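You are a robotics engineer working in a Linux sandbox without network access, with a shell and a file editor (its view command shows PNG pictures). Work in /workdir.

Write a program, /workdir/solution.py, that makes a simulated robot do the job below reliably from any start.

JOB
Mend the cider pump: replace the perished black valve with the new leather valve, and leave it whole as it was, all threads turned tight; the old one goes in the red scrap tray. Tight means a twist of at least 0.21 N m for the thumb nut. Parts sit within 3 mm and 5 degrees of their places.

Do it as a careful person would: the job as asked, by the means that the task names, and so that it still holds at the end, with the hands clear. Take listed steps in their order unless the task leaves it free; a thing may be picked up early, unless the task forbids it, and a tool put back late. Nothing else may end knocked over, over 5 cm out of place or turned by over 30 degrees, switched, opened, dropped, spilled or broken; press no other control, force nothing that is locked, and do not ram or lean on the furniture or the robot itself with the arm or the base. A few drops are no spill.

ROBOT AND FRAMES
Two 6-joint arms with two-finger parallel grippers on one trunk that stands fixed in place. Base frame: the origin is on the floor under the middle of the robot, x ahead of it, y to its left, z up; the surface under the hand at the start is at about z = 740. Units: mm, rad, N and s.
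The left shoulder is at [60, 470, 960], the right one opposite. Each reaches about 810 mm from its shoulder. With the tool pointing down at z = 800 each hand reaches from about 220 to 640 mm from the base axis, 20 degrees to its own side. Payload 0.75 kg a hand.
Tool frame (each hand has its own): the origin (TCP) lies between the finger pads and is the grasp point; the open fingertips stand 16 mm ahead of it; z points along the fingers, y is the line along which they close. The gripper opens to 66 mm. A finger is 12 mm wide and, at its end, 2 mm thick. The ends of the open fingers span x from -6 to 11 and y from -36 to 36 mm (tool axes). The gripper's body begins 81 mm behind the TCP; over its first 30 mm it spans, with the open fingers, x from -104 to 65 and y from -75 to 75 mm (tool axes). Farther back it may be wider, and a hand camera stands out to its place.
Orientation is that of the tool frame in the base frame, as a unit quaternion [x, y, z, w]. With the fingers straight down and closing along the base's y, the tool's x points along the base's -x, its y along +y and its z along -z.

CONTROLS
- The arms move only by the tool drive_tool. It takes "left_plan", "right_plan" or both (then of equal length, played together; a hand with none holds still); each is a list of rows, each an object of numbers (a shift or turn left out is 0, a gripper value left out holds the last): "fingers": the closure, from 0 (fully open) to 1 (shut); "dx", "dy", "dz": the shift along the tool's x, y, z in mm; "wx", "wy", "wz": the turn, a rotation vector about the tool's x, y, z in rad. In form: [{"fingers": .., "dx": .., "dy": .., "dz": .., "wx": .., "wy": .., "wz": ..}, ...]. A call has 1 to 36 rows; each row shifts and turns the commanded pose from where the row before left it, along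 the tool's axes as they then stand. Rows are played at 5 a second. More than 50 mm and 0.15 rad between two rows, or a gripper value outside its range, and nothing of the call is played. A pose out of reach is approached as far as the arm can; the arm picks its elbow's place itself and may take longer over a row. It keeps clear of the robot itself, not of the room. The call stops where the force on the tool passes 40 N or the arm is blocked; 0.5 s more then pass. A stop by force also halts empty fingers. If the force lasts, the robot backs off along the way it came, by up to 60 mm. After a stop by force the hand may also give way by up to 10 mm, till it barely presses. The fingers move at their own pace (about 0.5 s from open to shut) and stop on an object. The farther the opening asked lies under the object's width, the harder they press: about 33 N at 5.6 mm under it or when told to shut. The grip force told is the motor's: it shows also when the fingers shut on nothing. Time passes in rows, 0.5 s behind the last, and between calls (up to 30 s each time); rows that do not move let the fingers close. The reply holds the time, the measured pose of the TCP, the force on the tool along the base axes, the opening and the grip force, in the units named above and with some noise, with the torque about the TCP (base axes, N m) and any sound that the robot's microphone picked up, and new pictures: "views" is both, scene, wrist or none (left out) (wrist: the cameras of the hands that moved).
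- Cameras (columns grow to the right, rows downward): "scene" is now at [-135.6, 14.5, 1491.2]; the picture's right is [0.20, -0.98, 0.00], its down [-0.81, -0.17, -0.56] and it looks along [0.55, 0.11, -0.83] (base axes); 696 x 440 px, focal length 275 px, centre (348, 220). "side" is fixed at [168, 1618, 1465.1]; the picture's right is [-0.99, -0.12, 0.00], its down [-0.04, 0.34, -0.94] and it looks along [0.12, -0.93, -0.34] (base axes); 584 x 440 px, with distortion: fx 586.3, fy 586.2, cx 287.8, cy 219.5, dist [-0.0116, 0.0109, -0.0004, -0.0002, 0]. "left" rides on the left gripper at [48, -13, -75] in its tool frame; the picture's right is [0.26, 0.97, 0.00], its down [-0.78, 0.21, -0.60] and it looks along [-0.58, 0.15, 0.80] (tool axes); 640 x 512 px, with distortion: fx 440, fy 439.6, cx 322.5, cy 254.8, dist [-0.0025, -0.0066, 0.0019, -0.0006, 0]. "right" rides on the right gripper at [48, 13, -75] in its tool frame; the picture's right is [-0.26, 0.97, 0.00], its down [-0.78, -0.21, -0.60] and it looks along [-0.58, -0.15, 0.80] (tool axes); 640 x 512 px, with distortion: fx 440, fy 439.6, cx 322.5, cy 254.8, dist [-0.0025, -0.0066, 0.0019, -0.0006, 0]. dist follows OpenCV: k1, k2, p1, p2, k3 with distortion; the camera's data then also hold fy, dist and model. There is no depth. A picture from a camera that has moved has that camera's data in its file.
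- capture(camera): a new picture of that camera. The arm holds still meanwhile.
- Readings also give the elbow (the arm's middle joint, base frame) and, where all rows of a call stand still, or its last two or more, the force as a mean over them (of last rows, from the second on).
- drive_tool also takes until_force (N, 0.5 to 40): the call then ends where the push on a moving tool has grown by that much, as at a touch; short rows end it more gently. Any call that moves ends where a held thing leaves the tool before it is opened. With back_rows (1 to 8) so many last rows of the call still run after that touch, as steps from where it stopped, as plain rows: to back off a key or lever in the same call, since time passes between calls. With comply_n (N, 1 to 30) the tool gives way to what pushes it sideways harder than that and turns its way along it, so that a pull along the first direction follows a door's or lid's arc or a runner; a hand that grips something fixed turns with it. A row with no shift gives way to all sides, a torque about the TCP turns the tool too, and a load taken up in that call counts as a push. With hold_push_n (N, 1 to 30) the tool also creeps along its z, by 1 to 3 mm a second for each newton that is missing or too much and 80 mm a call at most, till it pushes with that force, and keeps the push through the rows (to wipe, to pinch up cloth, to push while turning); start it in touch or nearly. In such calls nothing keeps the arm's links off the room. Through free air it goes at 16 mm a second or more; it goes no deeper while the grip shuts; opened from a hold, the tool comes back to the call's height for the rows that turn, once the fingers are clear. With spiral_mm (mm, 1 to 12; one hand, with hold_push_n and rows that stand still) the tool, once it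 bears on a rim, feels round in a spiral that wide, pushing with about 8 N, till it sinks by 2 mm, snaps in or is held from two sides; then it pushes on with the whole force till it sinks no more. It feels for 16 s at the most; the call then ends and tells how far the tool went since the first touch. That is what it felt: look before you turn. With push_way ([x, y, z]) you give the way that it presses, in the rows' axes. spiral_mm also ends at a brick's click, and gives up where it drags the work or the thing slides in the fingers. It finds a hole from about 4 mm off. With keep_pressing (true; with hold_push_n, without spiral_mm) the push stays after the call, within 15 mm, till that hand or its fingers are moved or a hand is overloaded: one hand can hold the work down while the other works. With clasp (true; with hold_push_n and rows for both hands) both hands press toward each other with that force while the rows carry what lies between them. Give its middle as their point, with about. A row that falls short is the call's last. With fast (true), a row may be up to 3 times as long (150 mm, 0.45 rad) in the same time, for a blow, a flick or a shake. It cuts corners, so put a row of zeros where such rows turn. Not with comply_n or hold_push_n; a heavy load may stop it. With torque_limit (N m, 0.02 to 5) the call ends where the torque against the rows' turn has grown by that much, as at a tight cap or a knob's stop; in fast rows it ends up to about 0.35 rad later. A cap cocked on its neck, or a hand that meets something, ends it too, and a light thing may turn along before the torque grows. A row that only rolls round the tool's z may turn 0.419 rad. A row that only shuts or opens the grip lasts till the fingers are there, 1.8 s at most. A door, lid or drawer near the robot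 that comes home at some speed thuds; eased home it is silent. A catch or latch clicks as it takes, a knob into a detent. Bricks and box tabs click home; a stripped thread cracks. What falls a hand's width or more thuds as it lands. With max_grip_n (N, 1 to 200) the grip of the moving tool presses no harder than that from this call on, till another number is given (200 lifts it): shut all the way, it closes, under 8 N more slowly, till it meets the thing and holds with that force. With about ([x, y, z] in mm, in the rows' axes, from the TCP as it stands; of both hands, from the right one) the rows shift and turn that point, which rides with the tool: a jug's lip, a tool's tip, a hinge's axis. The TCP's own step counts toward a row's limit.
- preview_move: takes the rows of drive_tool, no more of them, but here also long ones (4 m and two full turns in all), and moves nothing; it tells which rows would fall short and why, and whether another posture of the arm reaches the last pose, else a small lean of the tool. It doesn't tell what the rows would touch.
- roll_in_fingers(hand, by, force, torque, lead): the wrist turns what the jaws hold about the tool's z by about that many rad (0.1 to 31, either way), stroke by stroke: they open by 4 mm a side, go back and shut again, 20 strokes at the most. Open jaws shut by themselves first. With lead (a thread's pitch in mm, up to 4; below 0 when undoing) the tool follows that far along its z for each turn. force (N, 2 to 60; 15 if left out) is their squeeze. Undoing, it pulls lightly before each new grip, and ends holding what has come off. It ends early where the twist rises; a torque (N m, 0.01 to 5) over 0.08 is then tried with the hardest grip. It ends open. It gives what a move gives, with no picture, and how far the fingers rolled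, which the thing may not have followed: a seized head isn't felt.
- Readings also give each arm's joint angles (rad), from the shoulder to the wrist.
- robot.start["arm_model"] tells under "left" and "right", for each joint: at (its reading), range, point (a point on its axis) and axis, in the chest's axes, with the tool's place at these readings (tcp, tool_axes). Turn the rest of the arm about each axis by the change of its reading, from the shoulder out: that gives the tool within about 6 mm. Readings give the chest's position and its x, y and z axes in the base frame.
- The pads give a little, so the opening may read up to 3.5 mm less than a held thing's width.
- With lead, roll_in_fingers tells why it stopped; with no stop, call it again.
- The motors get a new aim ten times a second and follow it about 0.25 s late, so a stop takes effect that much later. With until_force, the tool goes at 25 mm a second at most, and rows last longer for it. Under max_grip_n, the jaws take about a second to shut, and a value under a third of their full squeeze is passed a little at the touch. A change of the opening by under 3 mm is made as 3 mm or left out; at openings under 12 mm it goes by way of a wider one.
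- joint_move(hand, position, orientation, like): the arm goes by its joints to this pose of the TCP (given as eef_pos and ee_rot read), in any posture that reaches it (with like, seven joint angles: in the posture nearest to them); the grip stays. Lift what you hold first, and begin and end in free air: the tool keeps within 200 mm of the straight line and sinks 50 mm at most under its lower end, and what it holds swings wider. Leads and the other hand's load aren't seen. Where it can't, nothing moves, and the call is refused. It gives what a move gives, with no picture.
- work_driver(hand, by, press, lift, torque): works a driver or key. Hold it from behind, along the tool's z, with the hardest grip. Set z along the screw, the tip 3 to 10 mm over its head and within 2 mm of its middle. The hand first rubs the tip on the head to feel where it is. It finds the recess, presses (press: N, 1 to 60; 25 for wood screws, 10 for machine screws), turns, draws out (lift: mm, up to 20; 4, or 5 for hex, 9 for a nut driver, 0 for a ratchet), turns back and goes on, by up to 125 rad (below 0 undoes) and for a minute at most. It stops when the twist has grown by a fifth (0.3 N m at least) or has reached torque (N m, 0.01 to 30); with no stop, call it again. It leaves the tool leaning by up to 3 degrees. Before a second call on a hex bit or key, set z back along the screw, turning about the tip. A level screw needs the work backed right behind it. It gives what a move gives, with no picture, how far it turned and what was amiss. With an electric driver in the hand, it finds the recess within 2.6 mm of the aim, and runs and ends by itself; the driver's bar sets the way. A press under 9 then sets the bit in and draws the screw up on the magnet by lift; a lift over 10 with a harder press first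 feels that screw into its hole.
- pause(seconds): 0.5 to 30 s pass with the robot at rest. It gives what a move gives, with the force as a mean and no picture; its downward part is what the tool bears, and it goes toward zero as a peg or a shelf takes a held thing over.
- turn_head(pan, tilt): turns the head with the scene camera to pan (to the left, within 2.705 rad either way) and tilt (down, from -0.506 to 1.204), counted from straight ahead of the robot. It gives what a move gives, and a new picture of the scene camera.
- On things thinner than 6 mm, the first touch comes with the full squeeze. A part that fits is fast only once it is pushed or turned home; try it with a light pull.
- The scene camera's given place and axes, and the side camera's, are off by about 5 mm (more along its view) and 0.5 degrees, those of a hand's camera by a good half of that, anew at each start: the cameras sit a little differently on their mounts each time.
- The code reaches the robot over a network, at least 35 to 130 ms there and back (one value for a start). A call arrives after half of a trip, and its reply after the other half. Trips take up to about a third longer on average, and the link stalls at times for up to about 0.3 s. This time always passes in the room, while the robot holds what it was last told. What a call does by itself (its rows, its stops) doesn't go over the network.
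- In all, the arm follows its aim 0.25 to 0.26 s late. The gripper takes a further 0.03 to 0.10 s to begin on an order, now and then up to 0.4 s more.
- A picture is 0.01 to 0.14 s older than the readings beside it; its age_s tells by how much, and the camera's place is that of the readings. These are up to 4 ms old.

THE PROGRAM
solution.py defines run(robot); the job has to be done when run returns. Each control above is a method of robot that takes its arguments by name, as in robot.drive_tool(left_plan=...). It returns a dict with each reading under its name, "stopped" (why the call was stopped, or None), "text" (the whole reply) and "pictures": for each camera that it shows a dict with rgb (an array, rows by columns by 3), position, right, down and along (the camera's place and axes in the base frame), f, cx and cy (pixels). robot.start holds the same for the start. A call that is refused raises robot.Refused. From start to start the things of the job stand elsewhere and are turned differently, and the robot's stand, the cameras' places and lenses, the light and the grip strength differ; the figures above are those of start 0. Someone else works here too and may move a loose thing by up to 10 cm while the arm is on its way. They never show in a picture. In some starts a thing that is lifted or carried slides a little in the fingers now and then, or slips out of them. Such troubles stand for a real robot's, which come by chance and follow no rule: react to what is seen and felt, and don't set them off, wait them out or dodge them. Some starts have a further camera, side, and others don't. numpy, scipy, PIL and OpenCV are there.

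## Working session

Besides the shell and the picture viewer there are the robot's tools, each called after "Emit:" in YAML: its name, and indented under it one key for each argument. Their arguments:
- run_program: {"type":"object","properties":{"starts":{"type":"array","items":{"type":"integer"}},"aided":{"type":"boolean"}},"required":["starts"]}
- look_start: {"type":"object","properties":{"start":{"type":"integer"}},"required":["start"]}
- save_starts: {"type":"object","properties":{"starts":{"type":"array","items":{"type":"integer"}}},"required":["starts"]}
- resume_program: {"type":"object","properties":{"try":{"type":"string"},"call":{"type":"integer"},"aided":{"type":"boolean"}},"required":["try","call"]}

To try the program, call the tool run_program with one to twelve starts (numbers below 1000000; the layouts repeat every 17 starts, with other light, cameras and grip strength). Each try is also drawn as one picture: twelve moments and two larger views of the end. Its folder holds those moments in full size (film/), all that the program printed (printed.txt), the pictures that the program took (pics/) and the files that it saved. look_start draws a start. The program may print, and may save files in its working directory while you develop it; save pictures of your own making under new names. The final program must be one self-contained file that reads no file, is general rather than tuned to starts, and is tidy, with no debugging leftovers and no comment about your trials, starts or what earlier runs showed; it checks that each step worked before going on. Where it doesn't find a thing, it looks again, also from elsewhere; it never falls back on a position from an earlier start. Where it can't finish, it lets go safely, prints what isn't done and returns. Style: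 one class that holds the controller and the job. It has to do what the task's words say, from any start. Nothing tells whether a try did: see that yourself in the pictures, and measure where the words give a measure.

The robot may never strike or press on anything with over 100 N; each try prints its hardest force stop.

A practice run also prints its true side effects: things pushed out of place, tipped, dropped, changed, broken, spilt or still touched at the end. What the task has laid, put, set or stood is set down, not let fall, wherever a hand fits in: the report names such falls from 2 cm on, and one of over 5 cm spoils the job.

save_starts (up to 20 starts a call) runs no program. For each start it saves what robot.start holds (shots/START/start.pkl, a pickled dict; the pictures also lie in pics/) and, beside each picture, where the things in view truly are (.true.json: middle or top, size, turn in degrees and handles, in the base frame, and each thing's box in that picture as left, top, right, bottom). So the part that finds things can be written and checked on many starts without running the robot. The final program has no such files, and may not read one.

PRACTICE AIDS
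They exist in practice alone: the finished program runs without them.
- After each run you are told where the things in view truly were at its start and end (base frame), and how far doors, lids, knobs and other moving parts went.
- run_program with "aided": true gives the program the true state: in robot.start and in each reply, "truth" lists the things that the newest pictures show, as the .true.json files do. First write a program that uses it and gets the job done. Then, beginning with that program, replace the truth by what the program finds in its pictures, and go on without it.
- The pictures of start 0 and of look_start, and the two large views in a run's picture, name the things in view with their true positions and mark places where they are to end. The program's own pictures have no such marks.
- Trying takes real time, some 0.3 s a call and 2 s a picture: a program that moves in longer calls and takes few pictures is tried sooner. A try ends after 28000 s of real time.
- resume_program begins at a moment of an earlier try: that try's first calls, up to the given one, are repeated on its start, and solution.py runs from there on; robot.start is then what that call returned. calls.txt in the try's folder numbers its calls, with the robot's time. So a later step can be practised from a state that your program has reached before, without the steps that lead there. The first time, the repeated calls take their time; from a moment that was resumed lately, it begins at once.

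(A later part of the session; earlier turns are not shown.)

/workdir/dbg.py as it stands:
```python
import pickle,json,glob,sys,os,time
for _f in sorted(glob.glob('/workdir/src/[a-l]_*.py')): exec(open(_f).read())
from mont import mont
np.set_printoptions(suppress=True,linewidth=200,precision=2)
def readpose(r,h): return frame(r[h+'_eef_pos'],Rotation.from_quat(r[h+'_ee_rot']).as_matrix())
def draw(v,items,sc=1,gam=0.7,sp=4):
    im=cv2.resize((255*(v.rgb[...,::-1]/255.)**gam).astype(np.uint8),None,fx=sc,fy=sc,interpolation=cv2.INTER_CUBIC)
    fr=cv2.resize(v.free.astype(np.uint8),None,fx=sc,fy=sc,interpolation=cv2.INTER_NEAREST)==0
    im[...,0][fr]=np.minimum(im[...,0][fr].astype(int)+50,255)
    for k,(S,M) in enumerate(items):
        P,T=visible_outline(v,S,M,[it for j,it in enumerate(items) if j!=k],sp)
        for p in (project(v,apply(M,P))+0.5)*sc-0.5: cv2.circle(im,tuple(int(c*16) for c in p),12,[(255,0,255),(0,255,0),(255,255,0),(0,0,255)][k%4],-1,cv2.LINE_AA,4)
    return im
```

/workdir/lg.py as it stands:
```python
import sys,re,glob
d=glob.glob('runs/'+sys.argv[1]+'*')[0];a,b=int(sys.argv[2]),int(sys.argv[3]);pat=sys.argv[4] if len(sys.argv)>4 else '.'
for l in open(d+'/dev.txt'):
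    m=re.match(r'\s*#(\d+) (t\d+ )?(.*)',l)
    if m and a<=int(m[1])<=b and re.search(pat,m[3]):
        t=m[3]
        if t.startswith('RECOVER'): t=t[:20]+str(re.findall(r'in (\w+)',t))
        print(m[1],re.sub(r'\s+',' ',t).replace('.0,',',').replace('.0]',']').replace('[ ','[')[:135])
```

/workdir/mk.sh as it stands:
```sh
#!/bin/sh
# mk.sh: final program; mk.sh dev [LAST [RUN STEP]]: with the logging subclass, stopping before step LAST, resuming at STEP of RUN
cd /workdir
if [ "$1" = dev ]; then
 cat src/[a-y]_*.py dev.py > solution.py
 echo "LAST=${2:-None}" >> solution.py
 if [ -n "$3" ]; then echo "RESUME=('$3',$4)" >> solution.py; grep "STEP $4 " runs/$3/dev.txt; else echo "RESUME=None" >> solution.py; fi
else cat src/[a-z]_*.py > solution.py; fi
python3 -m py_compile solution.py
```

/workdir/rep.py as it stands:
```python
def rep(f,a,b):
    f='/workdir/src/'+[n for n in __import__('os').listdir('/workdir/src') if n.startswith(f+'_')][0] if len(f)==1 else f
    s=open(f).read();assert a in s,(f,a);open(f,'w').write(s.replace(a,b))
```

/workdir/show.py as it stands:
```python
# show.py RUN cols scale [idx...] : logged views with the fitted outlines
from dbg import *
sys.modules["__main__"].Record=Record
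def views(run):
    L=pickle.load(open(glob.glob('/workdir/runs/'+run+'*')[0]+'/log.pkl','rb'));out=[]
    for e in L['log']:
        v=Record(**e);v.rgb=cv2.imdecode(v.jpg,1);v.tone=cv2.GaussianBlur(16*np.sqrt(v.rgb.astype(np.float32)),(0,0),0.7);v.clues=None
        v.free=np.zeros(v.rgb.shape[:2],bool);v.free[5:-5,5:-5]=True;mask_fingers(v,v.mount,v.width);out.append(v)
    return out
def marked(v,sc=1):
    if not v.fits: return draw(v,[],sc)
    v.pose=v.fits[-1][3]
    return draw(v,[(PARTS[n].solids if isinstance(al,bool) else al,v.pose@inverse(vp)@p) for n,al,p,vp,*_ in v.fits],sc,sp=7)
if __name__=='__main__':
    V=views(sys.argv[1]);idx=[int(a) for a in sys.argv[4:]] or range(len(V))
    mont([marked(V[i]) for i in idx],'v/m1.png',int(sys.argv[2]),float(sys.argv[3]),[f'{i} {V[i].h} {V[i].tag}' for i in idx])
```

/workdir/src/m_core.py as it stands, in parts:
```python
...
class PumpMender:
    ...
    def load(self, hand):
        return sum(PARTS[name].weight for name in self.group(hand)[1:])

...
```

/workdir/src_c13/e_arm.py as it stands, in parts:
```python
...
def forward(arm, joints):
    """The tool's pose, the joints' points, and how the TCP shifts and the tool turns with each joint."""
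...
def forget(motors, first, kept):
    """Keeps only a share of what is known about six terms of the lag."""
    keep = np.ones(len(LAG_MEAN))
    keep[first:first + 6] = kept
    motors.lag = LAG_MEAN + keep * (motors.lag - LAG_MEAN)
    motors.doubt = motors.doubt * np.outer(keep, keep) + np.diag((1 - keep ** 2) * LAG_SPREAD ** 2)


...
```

```bash
cd /workdir; cat > t75.py <<'EOF'
from show import *
import gc
for r in sorted(glob.glob('runs/044_*')):
    L=pickle.load(open(r+'/log.pkl','rb'));C=L['calls'];A=L['arms']
    for i,c in enumerate(C):
        if c['stop'] and 'torque' in c['stop']:
            h=c['h'];P=[d for d in C[:i] if d['h']==h][-1];N=[d for d in C[i+1:i+12] if d['h']==h and not d['fing']]
            if len(N)<2: continue
            pre=forward(A[h],P['aim'])[0][:3,3]-forward(A[h],P['q'])[0][:3,3]
            print(r[-3:],c['n'],h[0],'pre aim-q',pre.round(1),'lag before',(P['lag'][:3]).round(1),'after',N[min(2,len(N)-1)]['lag'][:3].round(1),'first move',(N[0]['tool'][:3,3]-P['tool'][:3,3]).round(1))
    del L,C;gc.collect()
EOF
python3 t75.py
```

```text
200 849 r pre aim-q [-2.3 -0.9  1.1] lag before [-0.4 -0.2 -6.6] after [-1.6 -0.2 -9. ] first move [ 1.   2.2 10.6]
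200 888 l pre aim-q [2.  0.1 6.7] lag before [ 1.1 -1.5 -9.3] after [1.9 4.  1.4] first move [ 2.6 -2.5  8.7]
200 930 l pre aim-q [0.7 1.  6.8] lag before [ -1.    2.9 -10.4] after [2.3 3.4 1.4] first move [ 0.2 -1.1  6.5]
200 971 l pre aim-q [ 1.6 -0.2  4.6] lag before [ -0.8   2.5 -10.6] after [1.8 0.4 0.4] first move [ 3.2 -4.1 11.2]
200 1032 r pre aim-q [-6.   1.7 -1.1] lag before [ -4.8  -0.  -11.5] after [ 0.6 -0.7 -9.7] first move [-4.7  3.4 11.2]
201 1034 l pre aim-q [ 1.  -1.6  2.6] lag before [ 0.  -1.4 -9.3] after [-0.4  1.7 -9.5] first move [ 2.  -2.7 12.7]
201 1068 l pre aim-q [1.4 0.4 0.3] lag before [ -1.1   1.5 -12.3] after [-0.7  1.1 -4.9] first move [ 0.4 -0.9  5. ]
201 1103 l pre aim-q [-2.3 -0.8  6. ] lag before [-2.2  2.5 -8.4] after [ 1.2  2.6 -3.3] first move [ 1.8 -2.1  6.9]
202 858 l pre aim-q [0.3 0.7 6.3] lag before [ 0.2  0.6 -5.5] after [2.9 3.5 0.5] first move [0.5 1.  1.9]
202 894 l pre aim-q [ 2.2 -2.5  3.7] lag before [-1.9  1.6 -9. ] after [-1.1  1.4 -7.9] first move [ 1.7 -2.9  9.6]
202 921 l pre aim-q [1.4 0.7 4.2] lag before [-0.6  1.7 -7.9] after [1.3 3.4 0.4] first move [ 1.3 -0.3  3.2]
202 954 l pre aim-q [-1.9  1.9  4.6] lag before [-1.6  1.6 -8.9] after [-0.5 -0.3 -3.4] first move [2.4 3.  4.1]
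203 876 r pre aim-q [ 1.3  3.5 12.4] lag before [-2.5 -0.3 -4.7] after [-5.6  1.8 -8.8] first move [ 1.9  1.2 13. ]
203 917 l pre aim-q [-1.1 -2.7  3. ] lag before [-3.7  2.4 -8.5] after [ 2.2  4.1 -7.4] first move [ 0.4 -3.   8.2]
203 949 r pre aim-q [0.9 0.9 5.5] lag before [ -1.3  -1.7 -11.2] after [-3.7  0.3  1.7] first move [1.2 1.3 9.6]
205 1702 r pre aim-q [-1.3 -3.8  3.1] lag before [ 0.8 -0.2 -7.2] after [ -3.8  -2.2 -14.9] first move [ 4.6  0.  16.5]
205 1734 r pre aim-q [-1.4 -0.  -2.5] lag before [ -4.1  -2.6 -19.8] after [ -2.3  -0.8 -11.9] first move [ 3.1  1.6 15.2]
205 1777 r pre aim-q [-0.1  0.4  1.1] lag before [ -2.7  -1.7 -16.5] after [ -3.6   0.  -12.4] first move [ 4.4 -0.1 14.6]
205 1815 l pre aim-q [ 0.1 -1.2  5.5] lag before [-0.2 -0.4 -5.8] after [4.6 6.3 1.4] first move [ 0.8 -1.6  8.4]
205 1849 r pre aim-q [ 2.  -1.2  6.2] lag before [ -2.   -1.9 -12.4] after [ -2.8   0.1 -13.1] first move [ 3.3  0.4 15. ]
205 1891 r pre aim-q [0.6 0.2 1.3] lag before [ -2.6  -1.3 -15.9] after [ -2.5  -0.6 -10.7] first move [ 3.7  0.3 13.2]
205 1917 r pre aim-q [0.3 0.8 5. ] lag before [ -2.8  -1.2 -12.5] after [ -2.1  -1.1 -11.7] first move [ 2.7  1.2 16.4]
206 837 r pre aim-q [ 0.5 -1.   1.8] lag before [ 0.9  0.6 -7.6] after [ -5.5   2.9 -10.3] first move [1.4 0.5 9.6]
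206 870 l pre aim-q [ 1.5 -0.6  7. ] lag before [ 0.8 -0.3 -5.8] after [ 3.1  3.8 -0. ] first move [-0.1 -0.4  0.3]
206 909 r pre aim-q [ 1.7 -0.5  5. ] lag before [ -1.1  -1.8 -11.6] after [-4.8  0.3  4.6] first move [1.7 2.6 3. ]
207 1019 r pre aim-q [-0.1 -0.6  4.1] lag before [ 0.3 -1.1 -8.2] after [ 1.1  5.  -6.6] first move [ 4.4 -0.1 13.1]
207 1063 r pre aim-q [-2.2  3.7  0.6] lag before [ -6.9   0.6 -18.3] after [ -6.8   4.8 -11.7] first move [ 0.6  3.3 17.4]
207 1095 r pre aim-q [6.8 2.1 1.1] lag before [ -2.1  -2.7 -13.3] after [-4.2  1.1 -3.1] first move [1.9 1.5 2.5]
207 1137 r pre aim-q [-1.6  0.4  4.2] lag before [ -2.2  -1.  -11.3] after [ 1.6 -5.   1. ] first move [-2.6  6.4  4.8]
208 929 l pre aim-q [ 0.3 -1.3 10.6] lag before [ 0.5 -1.9 -4.8] after [ 4.9  5.6 -6.2] first move [ 1.5 -2.4  9.9]
208 965 l pre aim-q [5.4 1.3 2.8] lag before [ -1.    3.1 -10.4] after [-0.5  2.  -6.9] first move [ 1.4 -2.1  8. ]
208 992 l pre aim-q [0.9 0.5 2.6] lag before [-1.3  2.3 -7.5] after [2.1 4.4 0.8] first move [1.9 1.  0. ]
208 1025 l pre aim-q [-2.5  0.8  5.9] lag before [-1.9  2.4 -8.5] after [-0.8  4.  -5.9] first move [ 2.2 -3.4  9.1]
209 959 l pre aim-q [-4.5 -1.2  3.1] lag before [-2.  -1.8 -7.8] after [ 1.6  1.3 -9.6] first move [-2.3 -1.1 10.2]
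209 991 l pre aim-q [3.3 1.2 1.1] lag before [  0.3   1.6 -12. ] after [ 3.3  2.6 -5.2] first move [-0.6 -0.2  5. ]
209 1031 l pre aim-q [-4.  -1.7  1.1] lag before [-1.   1.2 -7.7] after [ 4.1  5.2 -8.7] first move [ 0.5 -3.1 10.8]
210 1529 l pre aim-q [-0.   3.  10.5] lag before [-0.7  0.6 -6. ] after [ -0.2  -0.  -15.5] first move [ 1.3 -1.  26.5]
210 1562 l pre aim-q [ 1.  -1.4  8.6] lag before [ -0.5   0.7 -12.9] after [ -0.4   1.  -11. ] first move [ 0.9  0.3 21.4]
210 1600 l pre aim-q [0.3 0.9 1.8] lag before [ -0.6   1.2 -11.7] after [ 3.5  3.9 -1. ] first move [ 1.  -0.5  2.1]
210 1639 l pre aim-q [ 4.3 -0.3  0.7] lag before [ -1.    1.8 -10.8] after [-0.8  2.8 -3.8] first move [ 2.2 -3.7  2.2]
210 1671 l pre aim-q [0.  0.2 4. ] lag before [-2.1  2.3 -6.9] after [-1.1  1.8 -5.3] first move [ 2.3 -1.7  5. ]
210 1701 l pre aim-q [-3.9 -0.6  5.8] lag before [-1.5  1.3 -6.6] after [0.9 0.4 0. ] first move [-0.2  0.5  2.3]
211 829 r pre aim-q [0.1 0.1 5.7] lag before [ 0.9  0.2 -7. ] after [ -5.5   2.4 -10.8] first move [ 1.3  1.3 12.8]
211 871 l pre aim-q [1.9 1.3 5.1] lag before [-0.2  0.7 -7.4] after [-1.6  0.2  1.9] first move [ 1.9 -0.7  5.8]
211 914 r pre aim-q [-0.2 -0.5  4.8] lag before [ -1.5  -2.1 -12.3] after [ -5.6  -0.2 -10.9] first move [ 2.3  2.4 14.9]
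```

```bash
cd /workdir; python3 - <<'EOF'
from rep import rep
rep('m',"forget(motors, 0, 0.0)","forget(motors, 0, 0.5)")
EOF
export OMP_NUM_THREADS=1; (python3 mock.py 3 16 > m0.txt 2>&1 &) ; python3 mock.py 1 7 > m1.txt 2>&1; sleep 20; cat m0.txt m1.txt | cut -c1-700; head -c 600 runs/044_start207/calls.txt; ls runs/044_start207 | head
```

```text
3 [403. -72.] -61 OK sim 1168 cpu 84 views 154 rolr 1.1/0.00 >(285,-200) >(445,-440) plu:r1.0 m1.0 >(285,-440) bar:r0.9 m1.0 >(285,-320) gua:r0.9 m0.9 >(285,120) old:r0.6 m1.0 new:l0.6 m1.0 >(381,120) new:r0.6 m0.7 eye-1.3/0.4+-2.2/0.4 gua:r0.9 m0.9 eye-1.5/0.0+-2.2/0.4 bar:r0.9 m1.0 eye-2.2/0.4+-0.7/0.4 slide!-2/-2 plu:r1.0 m1.0 eye-2.0/0.4+-0.9/0.5 sec:r0.0 m1.0 fir:r0.0 m1.0
16 [309.  69.] -130 OK sim 1147 cpu 76 views 148 roll 1.1/0.00 >(445,200) >(349,-200) plu:r1.2 m1.0 >(285,-360) bar:r1.2 m1.0 >(413,-440) gua:l0.9 m1.0 >(349,280) old:r0.6 m1.0 new:l0.6 m1.0 eye1.5/0.5+2.4/0.4 gua:l0.9 m1.0 eye1.5/0.5+2.4/0.2 bar:r1.2 m1.0 eye-1.3/0.4+-2.4/0.4 plu:r1.2 m1.0 eye-1.1/0.2+-2.4/0.4 sec:r0.0 m1.0 fir:l0.0 m1.0
1 [463.  55.] -62 OK sim 1536 cpu 69 views 226 roll 1.2/0.00 >(413,200) >(381,-200) plu:l1.0 m1.0 >(285,440) bar:l0.9 m0.9 >(285,240) gua:l0.8 m1.0 >(349,200) old:r0.6 m1.0 new:l0.6 m1.0 eye1.1/0.4+2.0/0.4 gua:l0.8 m1.0 eye1.3/0.4+1.3/0.4 bar:l0.9 m0.9 eye2.0/0.4+0.4/0.4 plu:l1.0 m1.0 eye1.1/0.4+2.0/0.4 sec:r0.4 m1.0 fir:l0.0 m1.0
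7 [376.  72.] -129 OK sim 1152 cpu 77 views 149 roll 1.1/0.00 >(445,280) >(413,-200) plu:l1.0 m1.0 >(285,280) bar:l0.9 m1.0 >(285,440) gua:l0.9 m0.9 >(349,240) old:r0.8 m0.7 new:l0.6 m0.9 eye1.3/0.4+2.2/0.4 gua:l0.9 m0.9 eye2.0/0.0+2.2/0.4 bar:l0.9 m1.0 eye1.8/0.4+0.2/0.4 slide!-2/-2 plu:l1.0 m1.0 eye1.3/0.4+2.2/0.4 sec:r0.0 m1.0 fir:l0.0 m1.0
1 2.6 s drive_tool
2 4.9 s drive_tool
3 5.0 s capture
4 15.8 s drive_tool
5 18.9 s drive_tool
6 19.0 s capture
7 22.7 s drive_tool
8 22.8 s capture
9 29.8 s drive_tool
10 29.8 s capture
11 33.1 s drive_tool
12 35.4 s drive_tool
13 35.5 s capture
14 40.6 s drive_tool
15 40.7 s capture
16 44.1 s drive_tool
17 44.1 s capture
18 48.4 s drive_tool
19 51.8 s drive_tool
20 51.8 s capture
21 53.6 s drive_tool
22 58.5 s drive_tool
23 58.6 s capture
24 60.4 s drive_tool
25 60.4 s capture
26 62.4 s drive_tool
27 63.1 s drive_tool
28 64.1 s drive_tool
29 65.5 s drive_tool
30 68.2 s drive_tool
31 69.6 s drcalls.txt
dev.txt
film
film.png
log.pkl
pics
printed.txt
solution.py
```

```bash
cd /workdir; sh mk.sh dev; tail -3 solution.py; rm -rf src_c14; cp -r src src_c14
```

```text
        print('t%.0f'%d.now['time'],' | '.join([l.strip()[:110] for l in t.split('\n') if any(k in l for k in ('RECOVER','NOFOLLOW','Stopped','SOUND','Error','could not'))][:8]),'| steps done:',t.count('Done:'))
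LAST=None
RESUME=None
```

Emit:
run_program:
  starts: [212,213,214,215,216,217,218,219,220,221,222,223]

```text
start 212: the program ran to its end; ended at 2388 s after 1856 calls; force stops 0; side effects: none; picture: runs/045_start212/film.png
truly, at the start (base frame, mm): cider pump foot middle [413.0, 61.0, 822.0], turned -77.0 degrees; new leather valve middle [501.0, 333.0, 753.0], turned -93.0 degrees; copper barrel middle [413.0, 61.0, 836.0], turned -77.0 degrees; pump plunger middle [413.0, 61.0, 875.0], turned -77.0 degrees; pump head middle [395.0, 57.0, 899.0], turned -77.0 degrees; thumb nut middle [399.0, 117.0, 905.0], turned -77.0 degrees; thumb nut middle [426.0, 4.0, 905.0], turned -77.0 degrees; plunger grip middle [413.0, 61.0, 946.0], turned -77.0 degrees; red scrap tray top [588.0, -258.0, 744.0], turned -75.0 degrees; white spares dish middle [501.0, 333.0, 746.0], turned -93.0 degrees
truly, at the end (base frame, mm): cider pump foot middle [413.0, 60.0, 822.0], turned -78.0 degrees; copper barrel middle [414.0, 59.0, 836.0], turned -78.0 degrees; pump plunger middle [415.0, 59.0, 876.0], turned -79.0 degrees; pump head middle [396.0, 56.0, 899.0], turned -78.0 degrees; thumb nut middle [401.0, 116.0, 906.0], turned -126.0 degrees; thumb nut middle [425.0, 3.0, 905.0], turned -175.0 degrees; plunger grip middle [415.0, 59.0, 946.0], turned -79.0 degrees; perished black valve middle [573.0, -262.0, 753.0], turned -134.0 degrees; red scrap tray top [567.0, -263.0, 744.0], turned -77.0 degrees; white spares dish middle [501.0, 333.0, 746.0], turned -93.0 degrees; red scrap tray middle [567.0, -263.0, 752.0], turned -77.0 degrees
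truly, parts that move: brown carton left bottom flap turns from 90 (shut) to 0 (open) degrees: 0 at the start, 0 to 0 on the way, 0 at the end; brown carton front bottom flap turns from 90 (shut) to 0 (open) degrees: 0 at the start, 0 to 0 on the way, 0 at the end
t2388 #722 t944 RECOVER None ['ution.py", line 1824, in scrap', 'olution.py", line 1697, in put'] | #1036 t1353 RECOVER None ['y", line 1930, in start_thread', 'ution.py", line 1673, in bring'] | #1098 t1424 RECOVER first nut ['lution.py", line 985, in drive', 'y", line 1151, in notice_slips'] | steps done: 18

start 213: the program ran to its end; ended at 1490 s after 1016 calls; force stops 0; side effects: none; picture: runs/045_start213/film.png
truly, at the start (base frame, mm): cider pump foot middle [377.0, 117.0, 822.0], turned -83.0 degrees; new leather valve middle [450.0, 490.0, 753.0], turned -90.0 degrees; copper barrel middle [377.0, 117.0, 836.0], turned -83.0 degrees; pump plunger middle [377.0, 117.0, 875.0], turned -83.0 degrees; pump head middle [359.0, 115.0, 899.0], turned -83.0 degrees; thumb nut middle [371.0, 174.0, 905.0], turned -83.0 degrees; thumb nut middle [384.0, 59.0, 905.0], turned -83.0 degrees; plunger grip middle [377.0, 117.0, 946.0], turned -83.0 degrees; red scrap tray top [514.0, -104.0, 744.0], turned -76.0 degrees; red scrap tray middle [514.0, -104.0, 752.0], turned -76.0 degrees
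truly, at the end (base frame, mm): cider pump foot middle [374.0, 117.0, 822.0], turned -84.0 degrees; copper barrel middle [374.0, 116.0, 836.0], turned -85.0 degrees; pump plunger middle [374.0, 116.0, 875.0], turned -85.0 degrees; pump head middle [357.0, 114.0, 899.0], turned -84.0 degrees; thumb nut middle [369.0, 174.0, 905.0], turned -180.0 degrees; thumb nut middle [380.0, 59.0, 905.0], turned -170.0 degrees; plunger grip middle [374.0, 115.0, 946.0], turned -86.0 degrees; perished black valve middle [519.0, -102.0, 753.0], turned -124.0 degrees; red scrap tray top [514.0, -104.0, 744.0], turned -76.0 degrees; white spares dish middle [450.0, 490.0, 746.0], turned -90.0 degrees
t1490  | steps done: 18

start 214: the program ran to its end; ended at 2385 s after 1716 calls; force stops 1, the hardest at 40 N; side effects: none; picture: runs/045_start214/film.png
truly, at the start (base frame, mm): cider pump foot middle [357.0, -36.0, 822.0], turned -87.0 degrees; new leather valve middle [450.0, 340.0, 753.0], turned -90.0 degrees; copper barrel middle [357.0, -36.0, 836.0], turned -87.0 degrees; pump plunger middle [357.0, -36.0, 875.0], turned -87.0 degrees; pump head middle [339.0, -37.0, 899.0], turned -87.0 degrees; thumb nut middle [354.0, 22.0, 905.0], turned -87.0 degrees; thumb nut middle [360.0, -93.0, 905.0], turned -87.0 degrees; plunger grip middle [357.0, -35.0, 946.0], turned -87.0 degrees; red scrap tray top [471.0, -245.0, 744.0], turned -84.0 degrees; red scrap tray middle [471.0, -245.0, 752.0], turned -84.0 degrees
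truly, at the end (base frame, mm): cider pump foot middle [385.0, -21.0, 822.0], turned -74.0 degrees; new leather valve middle [386.0, -20.0, 791.0], turned -133.0 degrees; copper barrel middle [386.0, -22.0, 836.0], turned -76.0 degrees; pump plunger middle [385.0, -21.0, 876.0], turned 14.0 degrees; pump head middle [367.0, -26.0, 899.0], turned -74.0 degrees; thumb nut middle [369.0, 35.0, 905.0], turned -32.0 degrees; thumb nut middle [401.0, -76.0, 905.0], turned -93.0 degrees; plunger grip middle [384.0, -20.0, 946.0], turned 22.0 degrees; perished black valve middle [474.0, -243.0, 753.0], turned -142.0 degrees; white spares dish middle [450.0, 340.0, 746.0], turned -90.0 degrees; red scrap tray middle [471.0, -245.0, 752.0], turned -84.0 degrees
truly, parts that move: brown carton left bottom flap turns from 90 (shut) to 0 (open) degrees: 0 at the start, 0 to 0 on the way, 0 at the end; brown carton left wall turns from 90 (shut) to 0 (open) degrees: 2 at the start, 2 to 2 on the way, 2 at the end; brown carton front bottom flap turns from 90 (shut) to 0 (open) degrees: 0 at the start, 0 to 0 on the way, 0 at the end
t2384 #445 t693 RECOVER guard ['on.py", line 1607, in approach', 'ution.py", line 1251, in sight'] | #648 t993 RECOVER second nut ['lution.py", line 985, in drive', 'y", line 1151, in notice_slips'] | #820 t1251 RECOVER second nut ['on.py", line 1856, in recentre', 'tion.py", line 1626, in centre'] | #850 t1289 RECOVER second nut ['on.py", line 1617, in approach', 'tion.py", line 1626, in centre'] | #1090 t1626 RECOVER second nut ['on.py", line 1617, in approach', 'tion.py", line 1626, in centre'] | #1121 t1666 RECOVER second nut ['on.py", line 1617, in approach', 'tion.py", line 1626, in centre'] | #1179 t1744 RECOVER second nut ['on.py", line 1856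, in recentre', 'tion.py", line 1626, in centre'] | #1215 t1790 RECOVER second nut ['ution.py", line 2096, in clamp', 'ution.py", line 1632, in clamp'] | steps done: 16

start 215: the program ran to its end; ended at 1388 s after 968 calls; force stops 0; side effects: none; picture: runs/045_start215/film.png
truly, at the start (base frame, mm): cider pump foot middle [388.0, 95.0, 822.0], turned -73.0 degrees; new leather valve middle [451.0, 299.0, 753.0], turned -91.0 degrees; copper barrel middle [388.0, 95.0, 836.0], turned -73.0 degrees; pump plunger middle [388.0, 95.0, 875.0], turned -73.0 degrees; pump head middle [370.0, 90.0, 899.0], turned -73.0 degrees; thumb nut middle [371.0, 151.0, 905.0], turned -73.0 degrees; thumb nut middle [404.0, 40.0, 905.0], turned -73.0 degrees; plunger grip middle [388.0, 95.0, 946.0], turned -73.0 degrees; red scrap tray top [538.0, -303.0, 744.0], turned -123.0 degrees; white spares dish middle [451.0, 299.0, 746.0], turned -91.0 degrees
truly, at the end (base frame, mm): cider pump foot middle [388.0, 95.0, 822.0], turned -73.0 degrees; new leather valve middle [388.0, 95.0, 791.0], turned -130.0 degrees; copper barrel middle [389.0, 95.0, 836.0], turned 169.0 degrees; pump plunger middle [389.0, 95.0, 876.0], turned -70.0 degrees; pump head middle [371.0, 89.0, 899.0], turned -73.0 degrees; thumb nut middle [371.0, 150.0, 905.0], turned 122.0 degrees; thumb nut middle [405.0, 39.0, 905.0], turned -134.0 degrees; plunger grip middle [389.0, 95.0, 946.0], turned -70.0 degrees; perished black valve middle [542.0, -303.0, 753.0], turned -153.0 degrees; red scrap tray top [538.0, -303.0, 744.0], turned -123.0 degrees; white spares dish middle [451.0, 299.0, 746.0], turned -91.0 degrees; red scrap tray middle [538.0, -303.0, 752.0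], turned -123.0 degrees
t1388 #338 t524 RECOVER guard ['lution.py", line 985, in drive', 'y", line 1151, in notice_slips'] | steps done: 18

start 216: the program ran to its end; ended at 1503 s after 1014 calls; force stops 0; side effects: none; picture: runs/045_start216/film.png
truly, at the start (base frame, mm): cider pump foot middle [378.0, 32.0, 822.0], turned -63.0 degrees; new leather valve middle [404.0, 249.0, 753.0], turned -88.0 degrees; copper barrel middle [378.0, 32.0, 836.0], turned -63.0 degrees; pump plunger middle [378.0, 32.0, 875.0], turned -63.0 degrees; pump head middle [362.0, 24.0, 899.0], turned -63.0 degrees; thumb nut middle [351.0, 83.0, 905.0], turned -63.0 degrees; thumb nut middle [405.0, -20.0, 905.0], turned -63.0 degrees; plunger grip middle [378.0, 32.0, 946.0], turned -63.0 degrees; red scrap tray top [462.0, -322.0, 744.0], turned -92.0 degrees; white spares dish middle [404.0, 249.0, 746.0], turned -88.0 degrees; pump leaflet middle [635.0, 45.0, 873.0], turned -85.0 degrees
truly, at the end (base frame, mm): cider pump foot middle [382.0, 30.0, 822.0], turned -63.0 degrees; new leather valve middle [382.0, 31.0, 791.0], turned -129.0 degrees; copper barrel middle [383.0, 31.0, 836.0], turned -67.0 degrees; pump plunger middle [383.0, 30.0, 876.0], turned -62.0 degrees; pump head middle [367.0, 22.0, 899.0], turned -63.0 degrees; thumb nut middle [356.0, 82.0, 906.0], turned -54.0 degrees; thumb nut middle [408.0, -21.0, 905.0], turned 155.0 degrees; plunger grip middle [384.0, 30.0, 946.0], turned -62.0 degrees; perished black valve middle [468.0, -321.0, 753.0], turned -143.0 degrees; red scrap tray top [463.0, -322.0, 744.0], turned -92.0 degrees; white spares dish middle [404.0, 249.0, 746.0], turned -88.0 degrees; red scrap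 tray middle [463.0, -322.0, 752.0], turned -92.0 degrees; striped shirt middle [572.0, 546.0, 770.0], its own corners (two of the hem, then the upper outer ends) [[583.0, 514.0, 749.0], [590.0, 540.0, 741.0], [658.0, 604.0, 741.0], [472.0, 519.0, 742.0]], the middle of its top edge [555.0, 589.0, 742.0], 21% lying open
t1503 #521 t826 RECOVER barrel ['on.py", line 1607, in approach', 'ution.py", line 1251, in sight'] | steps done: 18

start 217: the program ran to its end; ended at 1384 s after 927 calls; force stops 0; side effects: none; picture: runs/045_start217/film.png
truly, at the start (base frame, mm): cider pump foot middle [419.0, -34.0, 822.0], turned -44.0 degrees; new leather valve middle [453.0, 219.0, 753.0], turned -93.0 degrees; copper barrel middle [419.0, -34.0, 836.0], turned -44.0 degrees; pump plunger middle [419.0, -34.0, 875.0], turned -44.0 degrees; pump head middle [406.0, -47.0, 899.0], turned -44.0 degrees; thumb nut middle [377.0, 6.0, 905.0], turned -44.0 degrees; thumb nut middle [461.0, -74.0, 905.0], turned -44.0 degrees; plunger grip middle [419.0, -34.0, 946.0], turned -44.0 degrees; red scrap tray top [502.0, -371.0, 744.0], turned -98.0 degrees; white spares dish middle [453.0, 219.0, 746.0], turned -93.0 degrees; red scrap tray middle [502.0, -371.0, 752.0], turned -98.0 degrees
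truly, at the end (base frame, mm): cider pump foot middle [418.0, -35.0, 822.0], turned -45.0 degrees; new leather valve middle [418.0, -35.0, 791.0], turned -120.0 degrees; copper barrel middle [419.0, -35.0, 836.0], turned -46.0 degrees; pump plunger middle [420.0, -35.0, 876.0], turned -44.0 degrees; pump head middle [406.0, -48.0, 899.0], turned -45.0 degrees; thumb nut middle [377.0, 6.0, 906.0], turned -62.0 degrees; thumb nut middle [459.0, -76.0, 905.0], turned -29.0 degrees; plunger grip middle [420.0, -35.0, 946.0], turned -44.0 degrees; perished black valve middle [502.0, -370.0, 753.0], turned -105.0 degrees; red scrap tray top [502.0, -371.0, 744.0], turned -98.0 degrees; red scrap tray middle [502.0, -371.0, 752.0], turned -98.0 degrees; white spares dish middle [453.0, 219.0, 746.0], turned -93.0 degrees
t1384  | steps done: 18

start 218: the program ran to its end; ended at 1529 s after 1092 calls; force stops 0; side effects: none; picture: runs/045_start218/film.png
truly, at the start (base frame, mm): cider pump foot middle [407.0, 73.0, 822.0], turned -70.0 degrees; new leather valve middle [500.0, 340.0, 753.0], turned -90.0 degrees; copper barrel middle [407.0, 73.0, 836.0], turned -70.0 degrees; pump plunger middle [407.0, 73.0, 875.0], turned -70.0 degrees; pump head middle [390.0, 67.0, 899.0], turned -70.0 degrees; thumb nut middle [387.0, 127.0, 905.0], turned -70.0 degrees; thumb nut middle [428.0, 19.0, 905.0], turned -70.0 degrees; plunger grip middle [407.0, 73.0, 946.0], turned -70.0 degrees; red scrap tray top [547.0, -224.0, 744.0], turned -66.0 degrees; white spares dish middle [500.0, 340.0, 746.0], turned -90.0 degrees
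truly, at the end (base frame, mm): cider pump foot middle [407.0, 73.0, 822.0], turned -70.0 degrees; new leather valve middle [407.0, 74.0, 791.0], turned -127.0 degrees; copper barrel middle [408.0, 73.0, 836.0], turned -67.0 degrees; pump plunger middle [408.0, 72.0, 876.0], turned -69.0 degrees; pump head middle [391.0, 66.0, 899.0], turned -70.0 degrees; thumb nut middle [387.0, 127.0, 905.0], turned -132.0 degrees; thumb nut middle [427.0, 18.0, 905.0], turned 37.0 degrees; plunger grip middle [408.0, 72.0, 946.0], turned -70.0 degrees; perished black valve middle [549.0, -222.0, 753.0], turned -130.0 degrees; red scrap tray top [547.0, -224.0, 744.0], turned -66.0 degrees; white spares dish middle [500.0, 340.0, 746.0], turned -90.0 degrees; red scrap tray middle [547.0, -224.0, 752.0], turned -66.0 degrees
t1529  | steps done: 18

start 219: the program ran to its end; ended at 1512 s after 987 calls; force stops 0; side effects: none; picture: runs/045_start219/film.png
truly, at the start (base frame, mm): cider pump foot middle [422.0, 108.0, 822.0], turned -119.0 degrees; new leather valve middle [500.0, 440.0, 753.0], turned -90.0 degrees; copper barrel middle [422.0, 108.0, 836.0], turned -119.0 degrees; pump plunger middle [422.0, 108.0, 875.0], turned -119.0 degrees; pump head middle [406.0, 117.0, 899.0], turned -119.0 degrees; thumb nut middle [450.0, 159.0, 905.0], turned -119.0 degrees; thumb nut middle [394.0, 58.0, 905.0], turned -119.0 degrees; plunger grip middle [422.0, 108.0, 946.0], turned -119.0 degrees; red scrap tray top [591.0, -131.0, 744.0], turned -94.0 degrees; white spares dish middle [500.0, 440.0, 746.0], turned -90.0 degrees
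truly, at the end (base frame, mm): cider pump foot middle [420.0, 110.0, 822.0], turned -118.0 degrees; new leather valve middle [421.0, 108.0, 791.0], turned -163.0 degrees; copper barrel middle [420.0, 109.0, 836.0], turned -118.0 degrees; pump plunger middle [420.0, 108.0, 876.0], turned -110.0 degrees; pump head middle [404.0, 117.0, 899.0], turned -118.0 degrees; thumb nut middle [447.0, 161.0, 905.0], turned 6.0 degrees; thumb nut middle [392.0, 59.0, 905.0], turned -38.0 degrees; plunger grip middle [420.0, 108.0, 946.0], turned -111.0 degrees; perished black valve middle [596.0, -130.0, 753.0], turned 73.0 degrees; red scrap tray top [592.0, -131.0, 744.0], turned -94.0 degrees; white spares dish middle [500.0, 440.0, 746.0], turned -90.0 degrees
t1512 #944 t1456 RECOVER second nut ['ution.py", line 1976, in wring', 'ution.py", line 1867, in twist'] | steps done: 18

start 220: the program ran to its end; ended at 1408 s after 922 calls; force stops 0; side effects: none; picture: runs/045_start220/film.png
truly, at the start (base frame, mm): cider pump foot middle [309.0, 69.0, 822.0], turned -130.0 degrees; new leather valve middle [450.0, 390.0, 753.0], turned -90.0 degrees; copper barrel middle [309.0, 69.0, 836.0], turned -130.0 degrees; pump plunger middle [309.0, 69.0, 875.0], turned -130.0 degrees; pump head middle [295.0, 81.0, 899.0], turned -130.0 degrees; thumb nut middle [346.0, 114.0, 905.0], turned -130.0 degrees; thumb nut middle [272.0, 25.0, 905.0], turned -130.0 degrees; plunger grip middle [309.0, 69.0, 946.0], turned -130.0 degrees; red scrap tray top [512.0, -206.0, 744.0], turned -94.0 degrees; white spares dish middle [450.0, 390.0, 746.0], turned -90.0 degrees; red scrap tray middle [512.0, -206.0, 752.0], turned -94.0 degrees
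truly, at the end (base frame, mm): cider pump foot middle [308.0, 69.0, 822.0], turned -130.0 degrees; new leather valve middle [309.0, 68.0, 791.0], turned -168.0 degrees; copper barrel middle [308.0, 68.0, 836.0], turned 87.0 degrees; pump plunger middle [308.0, 68.0, 876.0], turned -129.0 degrees; pump head middle [295.0, 80.0, 899.0], turned -130.0 degrees; thumb nut middle [346.0, 114.0, 906.0], turned 141.0 degrees; thumb nut middle [271.0, 25.0, 905.0], turned 105.0 degrees; plunger grip middle [308.0, 68.0, 946.0], turned -130.0 degrees; perished black valve middle [514.0, -206.0, 753.0], turned -177.0 degrees; red scrap tray top [512.0, -206.0, 744.0], turned -94.0 degrees; white spares dish middle [450.0, 390.0, 746.0], turned -90.0 degrees; red scrap tray middle [512.0, -206.0, 752.0], turned -94.0 degrees
t1408  | steps done: 18

start 221: the program ran to its end; ended at 1443 s after 992 calls; force stops 0; side effects: none; picture: runs/045_start221/film.png
truly, at the start (base frame, mm): cider pump foot middle [391.0, 52.0, 822.0], turned -109.0 degrees; new leather valve middle [450.0, 390.0, 753.0], turned -90.0 degrees; copper barrel middle [391.0, 52.0, 836.0], turned -109.0 degrees; pump plunger middle [391.0, 52.0, 875.0], turned -109.0 degrees; pump head middle [374.0, 58.0, 899.0], turned -109.0 degrees; thumb nut middle [410.0, 107.0, 905.0], turned -109.0 degrees; thumb nut middle [372.0, -3.0, 905.0], turned -109.0 degrees; plunger grip middle [391.0, 52.0, 946.0], turned -109.0 degrees; red scrap tray top [457.0, -178.0, 744.0], turned -85.0 degrees; red scrap tray middle [457.0, -178.0, 752.0], turned -85.0 degrees
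truly, at the end (base frame, mm): cider pump foot middle [391.0, 53.0, 822.0], turned -108.0 degrees; new leather valve middle [392.0, 52.0, 791.0], turned -159.0 degrees; copper barrel middle [392.0, 53.0, 836.0], turned -25.0 degrees; pump plunger middle [391.0, 52.0, 875.0], turned -108.0 degrees; pump head middle [374.0, 58.0, 899.0], turned -108.0 degrees; thumb nut middle [409.0, 109.0, 906.0], turned -178.0 degrees; thumb nut middle [373.0, -2.0, 905.0], turned -72.0 degrees; plunger grip middle [391.0, 52.0, 946.0], turned -108.0 degrees; perished black valve middle [464.0, -176.0, 753.0], turned -133.0 degrees; red scrap tray top [457.0, -178.0, 744.0], turned -85.0 degrees; white spares dish middle [450.0, 390.0, 746.0], turned -90.0 degrees; red scrap tray middle [457.0, -178.0, 752.0], turned -85.0 degrees
truly, parts that move: brown carton left bottom flap turns from 90 (shut) to 0 (open) degrees: 0 at the start, 0 to 0 on the way, 0 at the end; brown carton left wall turns from 90 (shut) to 0 (open) degrees: 2 at the start, 2 to 2 on the way, 2 at the end; brown carton front bottom flap turns from 90 (shut) to 0 (open) degrees: 0 at the start, 0 to 0 on the way, 0 at the end
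t1443 #121 t219 RECOVER first nut ['lution.py", line 985, in drive', 'y", line 1151, in notice_slips'] | steps done: 18

start 222: the program ran to its end; ended at 1556 s after 930 calls; force stops 0; side effects: cp barrel is still touched; picture: runs/045_start222/film.png
truly, at the start (base frame, mm): cider pump foot middle [463.0, 55.0, 822.0], turned -62.0 degrees; new leather valve middle [503.0, 322.0, 753.0], turned -91.0 degrees; copper barrel middle [463.0, 55.0, 836.0], turned -62.0 degrees; pump plunger middle [463.0, 55.0, 875.0], turned -62.0 degrees; pump head middle [447.0, 46.0, 899.0], turned -62.0 degrees; thumb nut middle [435.0, 106.0, 905.0], turned -62.0 degrees; thumb nut middle [490.0, 4.0, 905.0], turned -62.0 degrees; plunger grip middle [463.0, 55.0, 946.0], turned -62.0 degrees; red scrap tray top [518.0, -225.0, 744.0], turned -88.0 degrees; red scrap tray middle [518.0, -225.0, 752.0], turned -88.0 degrees
truly, at the end (base frame, mm): cider pump foot middle [466.0, 53.0, 822.0], turned -62.0 degrees; new leather valve middle [466.0, 54.0, 791.0], turned -130.0 degrees; valve guard middle [466.0, 54.0, 799.0], turned -63.0 degrees; copper barrel middle [231.0, 301.0, 767.0], turned -67.0 degrees; pump plunger middle [274.0, 447.0, 802.0], turned -80.0 degrees; pump head middle [257.0, 443.0, 779.0], turned -80.0 degrees; thumb nut middle [409.0, 206.0, 749.0], turned -44.0 degrees; thumb nut middle [379.0, -155.0, 749.0], turned 143.0 degrees; plunger grip middle [274.0, 447.0, 873.0], turned -80.0 degrees; perished black valve middle [519.0, -223.0, 753.0], turned -142.0 degrees; red scrap tray top [518.0, -225.0, 744.0], turned -88.0 degrees; white spares dish middle [503.0, 322.0, 746.0], turned -91.0 degrees; red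 scrap tray middle [518.0, -225.0, 752.0], turned -88.0 degrees
t1556 #546 t750 RECOVER second nut ['ion.py", line 1912, in unscrew', 'lution.py", line 1651, in lift'] | #882 t1236 RECOVER barrel ['lution.py", line 985, in drive', 'y", line 1151, in notice_slips'] | Stopped, as I cannot find the barrel. Not done: put back the barrel; put back the plunger with the head; start | steps done: 9

start 223: the program ran to its end; ended at 1416 s after 941 calls; force stops 1, the hardest at 40 N; side effects: none; picture: runs/045_start223/film.png
truly, at the start (base frame, mm): cider pump foot middle [397.0, 36.0, 822.0], turned -105.0 degrees; new leather valve middle [455.0, 404.0, 753.0], turned -91.0 degrees; copper barrel middle [397.0, 36.0, 836.0], turned -105.0 degrees; pump plunger middle [397.0, 36.0, 875.0], turned -105.0 degrees; pump head middle [379.0, 41.0, 899.0], turned -105.0 degrees; thumb nut middle [412.0, 92.0, 905.0], turned -105.0 degrees; thumb nut middle [382.0, -20.0, 905.0], turned -105.0 degrees; plunger grip middle [397.0, 36.0, 946.0], turned -105.0 degrees; red scrap tray top [482.0, -178.0, 744.0], turned -89.0 degrees; red scrap tray middle [482.0, -178.0, 752.0], turned -89.0 degrees
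truly, at the end (base frame, mm): cider pump foot middle [394.0, 38.0, 822.0], turned -106.0 degrees; new leather valve middle [393.0, 38.0, 791.0], turned -37.0 degrees; copper barrel middle [394.0, 37.0, 836.0], turned -111.0 degrees; pump plunger middle [394.0, 36.0, 876.0], turned -99.0 degrees; pump head middle [377.0, 42.0, 899.0], turned -106.0 degrees; thumb nut middle [410.0, 94.0, 905.0], turned -179.0 degrees; thumb nut middle [378.0, -18.0, 905.0], turned -126.0 degrees; plunger grip middle [394.0, 36.0, 946.0], turned -98.0 degrees; perished black valve middle [486.0, -177.0, 753.0], turned -137.0 degrees; red scrap tray top [482.0, -178.0, 744.0], turned -89.0 degrees; white spares dish middle [455.0, 404.0, 746.0], turned -91.0 degrees; red scrap tray middle [482.0, -178.0, 752.0], turned -89.0 degrees
t1416 #450 t697 RECOVER guard ['on.py", line 1607, in approach', 'ution.py", line 1251, in sight'] | steps done: 18
```

```bash
cd /workdir; python3 lg.py 045_start222 855 930 | cut -c1-190
```

```text
855 settle x6 [0.6 0.8 -1.2] [0. -1.2 -0.2]
857 slide to 6 x2: 4.4 aside [0.6 -0.8 -0.9] [-0. 0.8] F [-3.5, -6, 1.2]
858 slide to -0 x1: -0.5 aside [0.4 -0.6 -1.1] [-0.8 -0.5] F [-1, -1.8, 1.4]
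859 v132 foot ok q0.81 c0.69 n486 d [-0.1 -0.2 -0.7] tilt 0.2 
859 v132 guard ok q0.84 c1.00 n59 d [0. 0.1 -0.3] tilt 0.6 
859 rise -0.6
859 release guard tilt 0.00
863 v133 foot ok q0.80 c0.70 n527 d [-0. -0. -0.1] tilt 0.1 
863 v133 guard ok q0.81 c1.00 n112 d [-0.1 1.3 0. ] tilt 0.0 
863 === STEP 9 barrel
864 went right [300. -380. 1060.] off [-0.4 0.6 0.5] 5s
865 went left [376.7 60.5 958.7] off [0.1 1. -3.2] 4s
866 v134 foot ok q0.87 c0.72 n604 d [-0.7 0.2 0.8] tilt 0.1 
866 v134 guard ok q0.83 c1.00 n141 d [-1. -0.7 0.2] tilt 0.0 
867 went left [163.1 416.8 1015.4] off [2.3 1.7 -0.4] 4s
868 v135 plunger ok q0.76 c0.77 n284 d [0.5 -0.3 0. ] tilt 0.8 
869 went left [162.3 256.4 990.5] off [1.1 -2.1 -0.3] 3s
870 v136 barrel ok q0.95 c0.85 n144 d [-0.1 -1.4 -0.4] tilt 0.2 
870 take barrel left lean 1.15 merit 1.01 to [471.6 47.8 786. ]
872 went left [323.5 277.9 849.8] off [-0.8 -0.9 1.1] 6s
873 v137 barrel ok q0.89 c0.91 n90 d [-0.3 -0.7 2.6] tilt 0.4 
874 settle x0 [-1.6 -0.2 -0.7] [0.2 0.2 -0.2]
875 v138 barrel ok q0.92 c0.88 n101 d [0.5 0.5 -0.2] tilt 0.4 
876 settle x0 [-0.6 -0.6 -0.3] [0.2 0.1 0.4]
878 clamp left barrel 54.7 33.3
880 slide to 22 x2: 25.0 aside [0.7 -0.4 0.8] [0.7 0.7] F [1.4, -1, -7.9]
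881 v139 barrel ok q0.63 c0.53 n100 d [-1.4 -0.3 1.4] tilt 0.8 
882 STOP stopped in row 5 (left hand): the held thing left the tool; the commanded pose is now the measured one
882 RECOVER barrel ['lut['drive', 'notice_slips']
885 went left [160.4 253.7 991.6] off [2.2 -1.1 2.3] 5s
886 v140 barrel BAD q0.09 c0.22 n143 d [-22.4 28.1 -4.2] tilt 0.5 
886 v140 barrel BAD q0.31 c0.37 n136 d [-40.3 78.9 -22.5] tilt 6.0 
887 went left [97.3 262.2 1093.3] off [0.5 -0.2 -0.9] 3s
888 v141 barrel BAD q0.49 c0.53 n92 d [197.5 278.7 759.1] tilt 92.0 
888 discover barrel 420 False tilt 0.00
889 went left [113.8 348.4 1093.3] off [1.9 1.8 0. ] 16s
890 v142 barrel BAD q0.55 c0.48 n92 d [197.1 277.5 760.2] tilt 91.5 
890 discover barrel 420 False tilt 0.00
891 went left [119. 105. 1093.3] off [-0.8 0.8 -1.3] 14s
892 v143 barrel BAD q0.51 c0.33 n46 d [240.1 321. 756.1] tilt 89.4 
892 discover barrel 420 False tilt 0.00
893 went left [285.5 332.8 1093.3] off [0.4 -5. 1.7] 18s
894 v144 barrel BAD q0.63 c0.00 n24 d [276.6 44.7 766.9] tilt 90.1 
894 discover barrel 420 False tilt 0.00
895 went left [284.7 81.5 1093.3] off [3. -1.8 1.9] 15s
896 v145 barrel BAD q0.72 c0.00 n54 d [652.7 -29.4 754.3] tilt 90.4 
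896 discover barrel 420 False tilt 0.00
898 went left [300. 380. 1060.] off [0. -0.1 0.1] 3s
899 went right [111.8 -109.6 1099.4] off [5.1 -0.6 -3.3] 3s
900 v146 barrel BAD q0.65 c0.00 n76 d [510.5 111.4 795.5] tilt 90.3 
900 discover barrel 420 False tilt 0.00
901 went right [277.1 -85.2 1099.4] off [-2.2 1.5 1.1] 16s
902 v147 barrel BAD q0.93 c0.00 n41 d [448.2 247. 768. ] tilt 89.7 
902 discover barrel 420 False tilt 0.00
903 went right [105.6 -350.7 1099.4] off [2.5 1.8 0.7] 18s
904 v148 barrel BAD q0.78 c0.00 n78 d [521.2 -199.1 763.2] tilt 92.9 
904 discover barrel 420 False tilt 0.00
905 went right [277.1 -334.5 1099.4] off [-2.2 2.5 -0.9] 12s
906 v149 barrel BAD q0.78 c0.00 n112 d [502.4 -196.9 799.5] tilt 92.3 
906 discover barrel 420 False tilt 0.00
907 went right [300. -380. 1060.] off [-0.8 2.5 0.9] 13s
908 went left [139.4 256.5 1025.5] off [1.2 0.4 1.4] 2s
909 v150 barrel BAD q0.57 c0.47 n114 d [192.9 280.5 766.5] tilt 92.0 
909 discover barrel 420 False tilt 0.00
910 went left [156.2 350.7 1025.5] off [-1. -0.1 -0.8] 19s
911 v151 barrel BAD q0.60 c0.50 n113 d [191.3 279. 767.7] tilt 90.8 
911 discover barrel 420 False tilt 0.00
912 went left [160.1 94.4 1025.5] off [1.4 0. 0.8] 18s
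913 v152 barrel ok q0.66 c0.65 n46 d [281.7 318.2 765.7] tilt 90.2 
913 discover barrel 420 True tilt 1.57
914 went left [113.5 311.4 967.1] off [2.4 -2. -0.1] 20s
915 v153 barrel BAD q0.48 c0.47 n132 d [191.3 280.9 767.8] tilt 90.6 
915 discover barrel 180 False tilt 1.57
916 went left [327.5 338.7 1025.5] off [0.1 -1.8 1. ] 8s
917 v154 barrel BAD q0.70 c0.00 n108 d [484.5 473.8 775.2] tilt 96.1 
917 discover barrel 420 False tilt 1.57
918 went left [326.8 76.3 1025.5] off [-1.9 -0.2 1.3] 16s
919 v155 barrel BAD q0.75 c0.00 n62 d [652.8 -28.6 754.8] tilt 90.0 
919 discover barrel 420 False tilt 1.57
920 went left [300. 380. 1060.] off [-0.7 -0.2 0.7] 17s
921 went right [152.8 -98.6 1031.6] off [1.5 1. -0.8] 3s
922 v156 barrel BAD q0.85 c0.01 n76 d [692.7 80.1 770.2] tilt 95.2 
922 discover barrel 420 False tilt 1.57
923 went right [319.1 -79.6 1031.6] off [-1.3 1.1 -1.4] 17s
924 v157 barrel BAD q0.76 c0.00 n93 d [681. 79.7 750.4] tilt 95.2 
924 discover barrel 420 False tilt 1.57
925 went right [148. -352.6 1031.6] off [3. 1.3 -2. ] 17s
926 v158 barrel BAD q0.69 c0.00 n109 d [467.7 -205.6 797.5] tilt 88.7 
926 discover barrel 420 False tilt 1.57
927 went right [319.2 -339.9 1031.6] off [-2. 5.9 0.8] 14s
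928 v159 barrel BAD q0.73 c0.00 n127 d [512.8 -196.4 786. ] tilt 93.2 
928 discover barrel 420 False tilt 1.57
930 went right [300. -380. 1060.] off [-0.4 1.4 0.7] 2s
```

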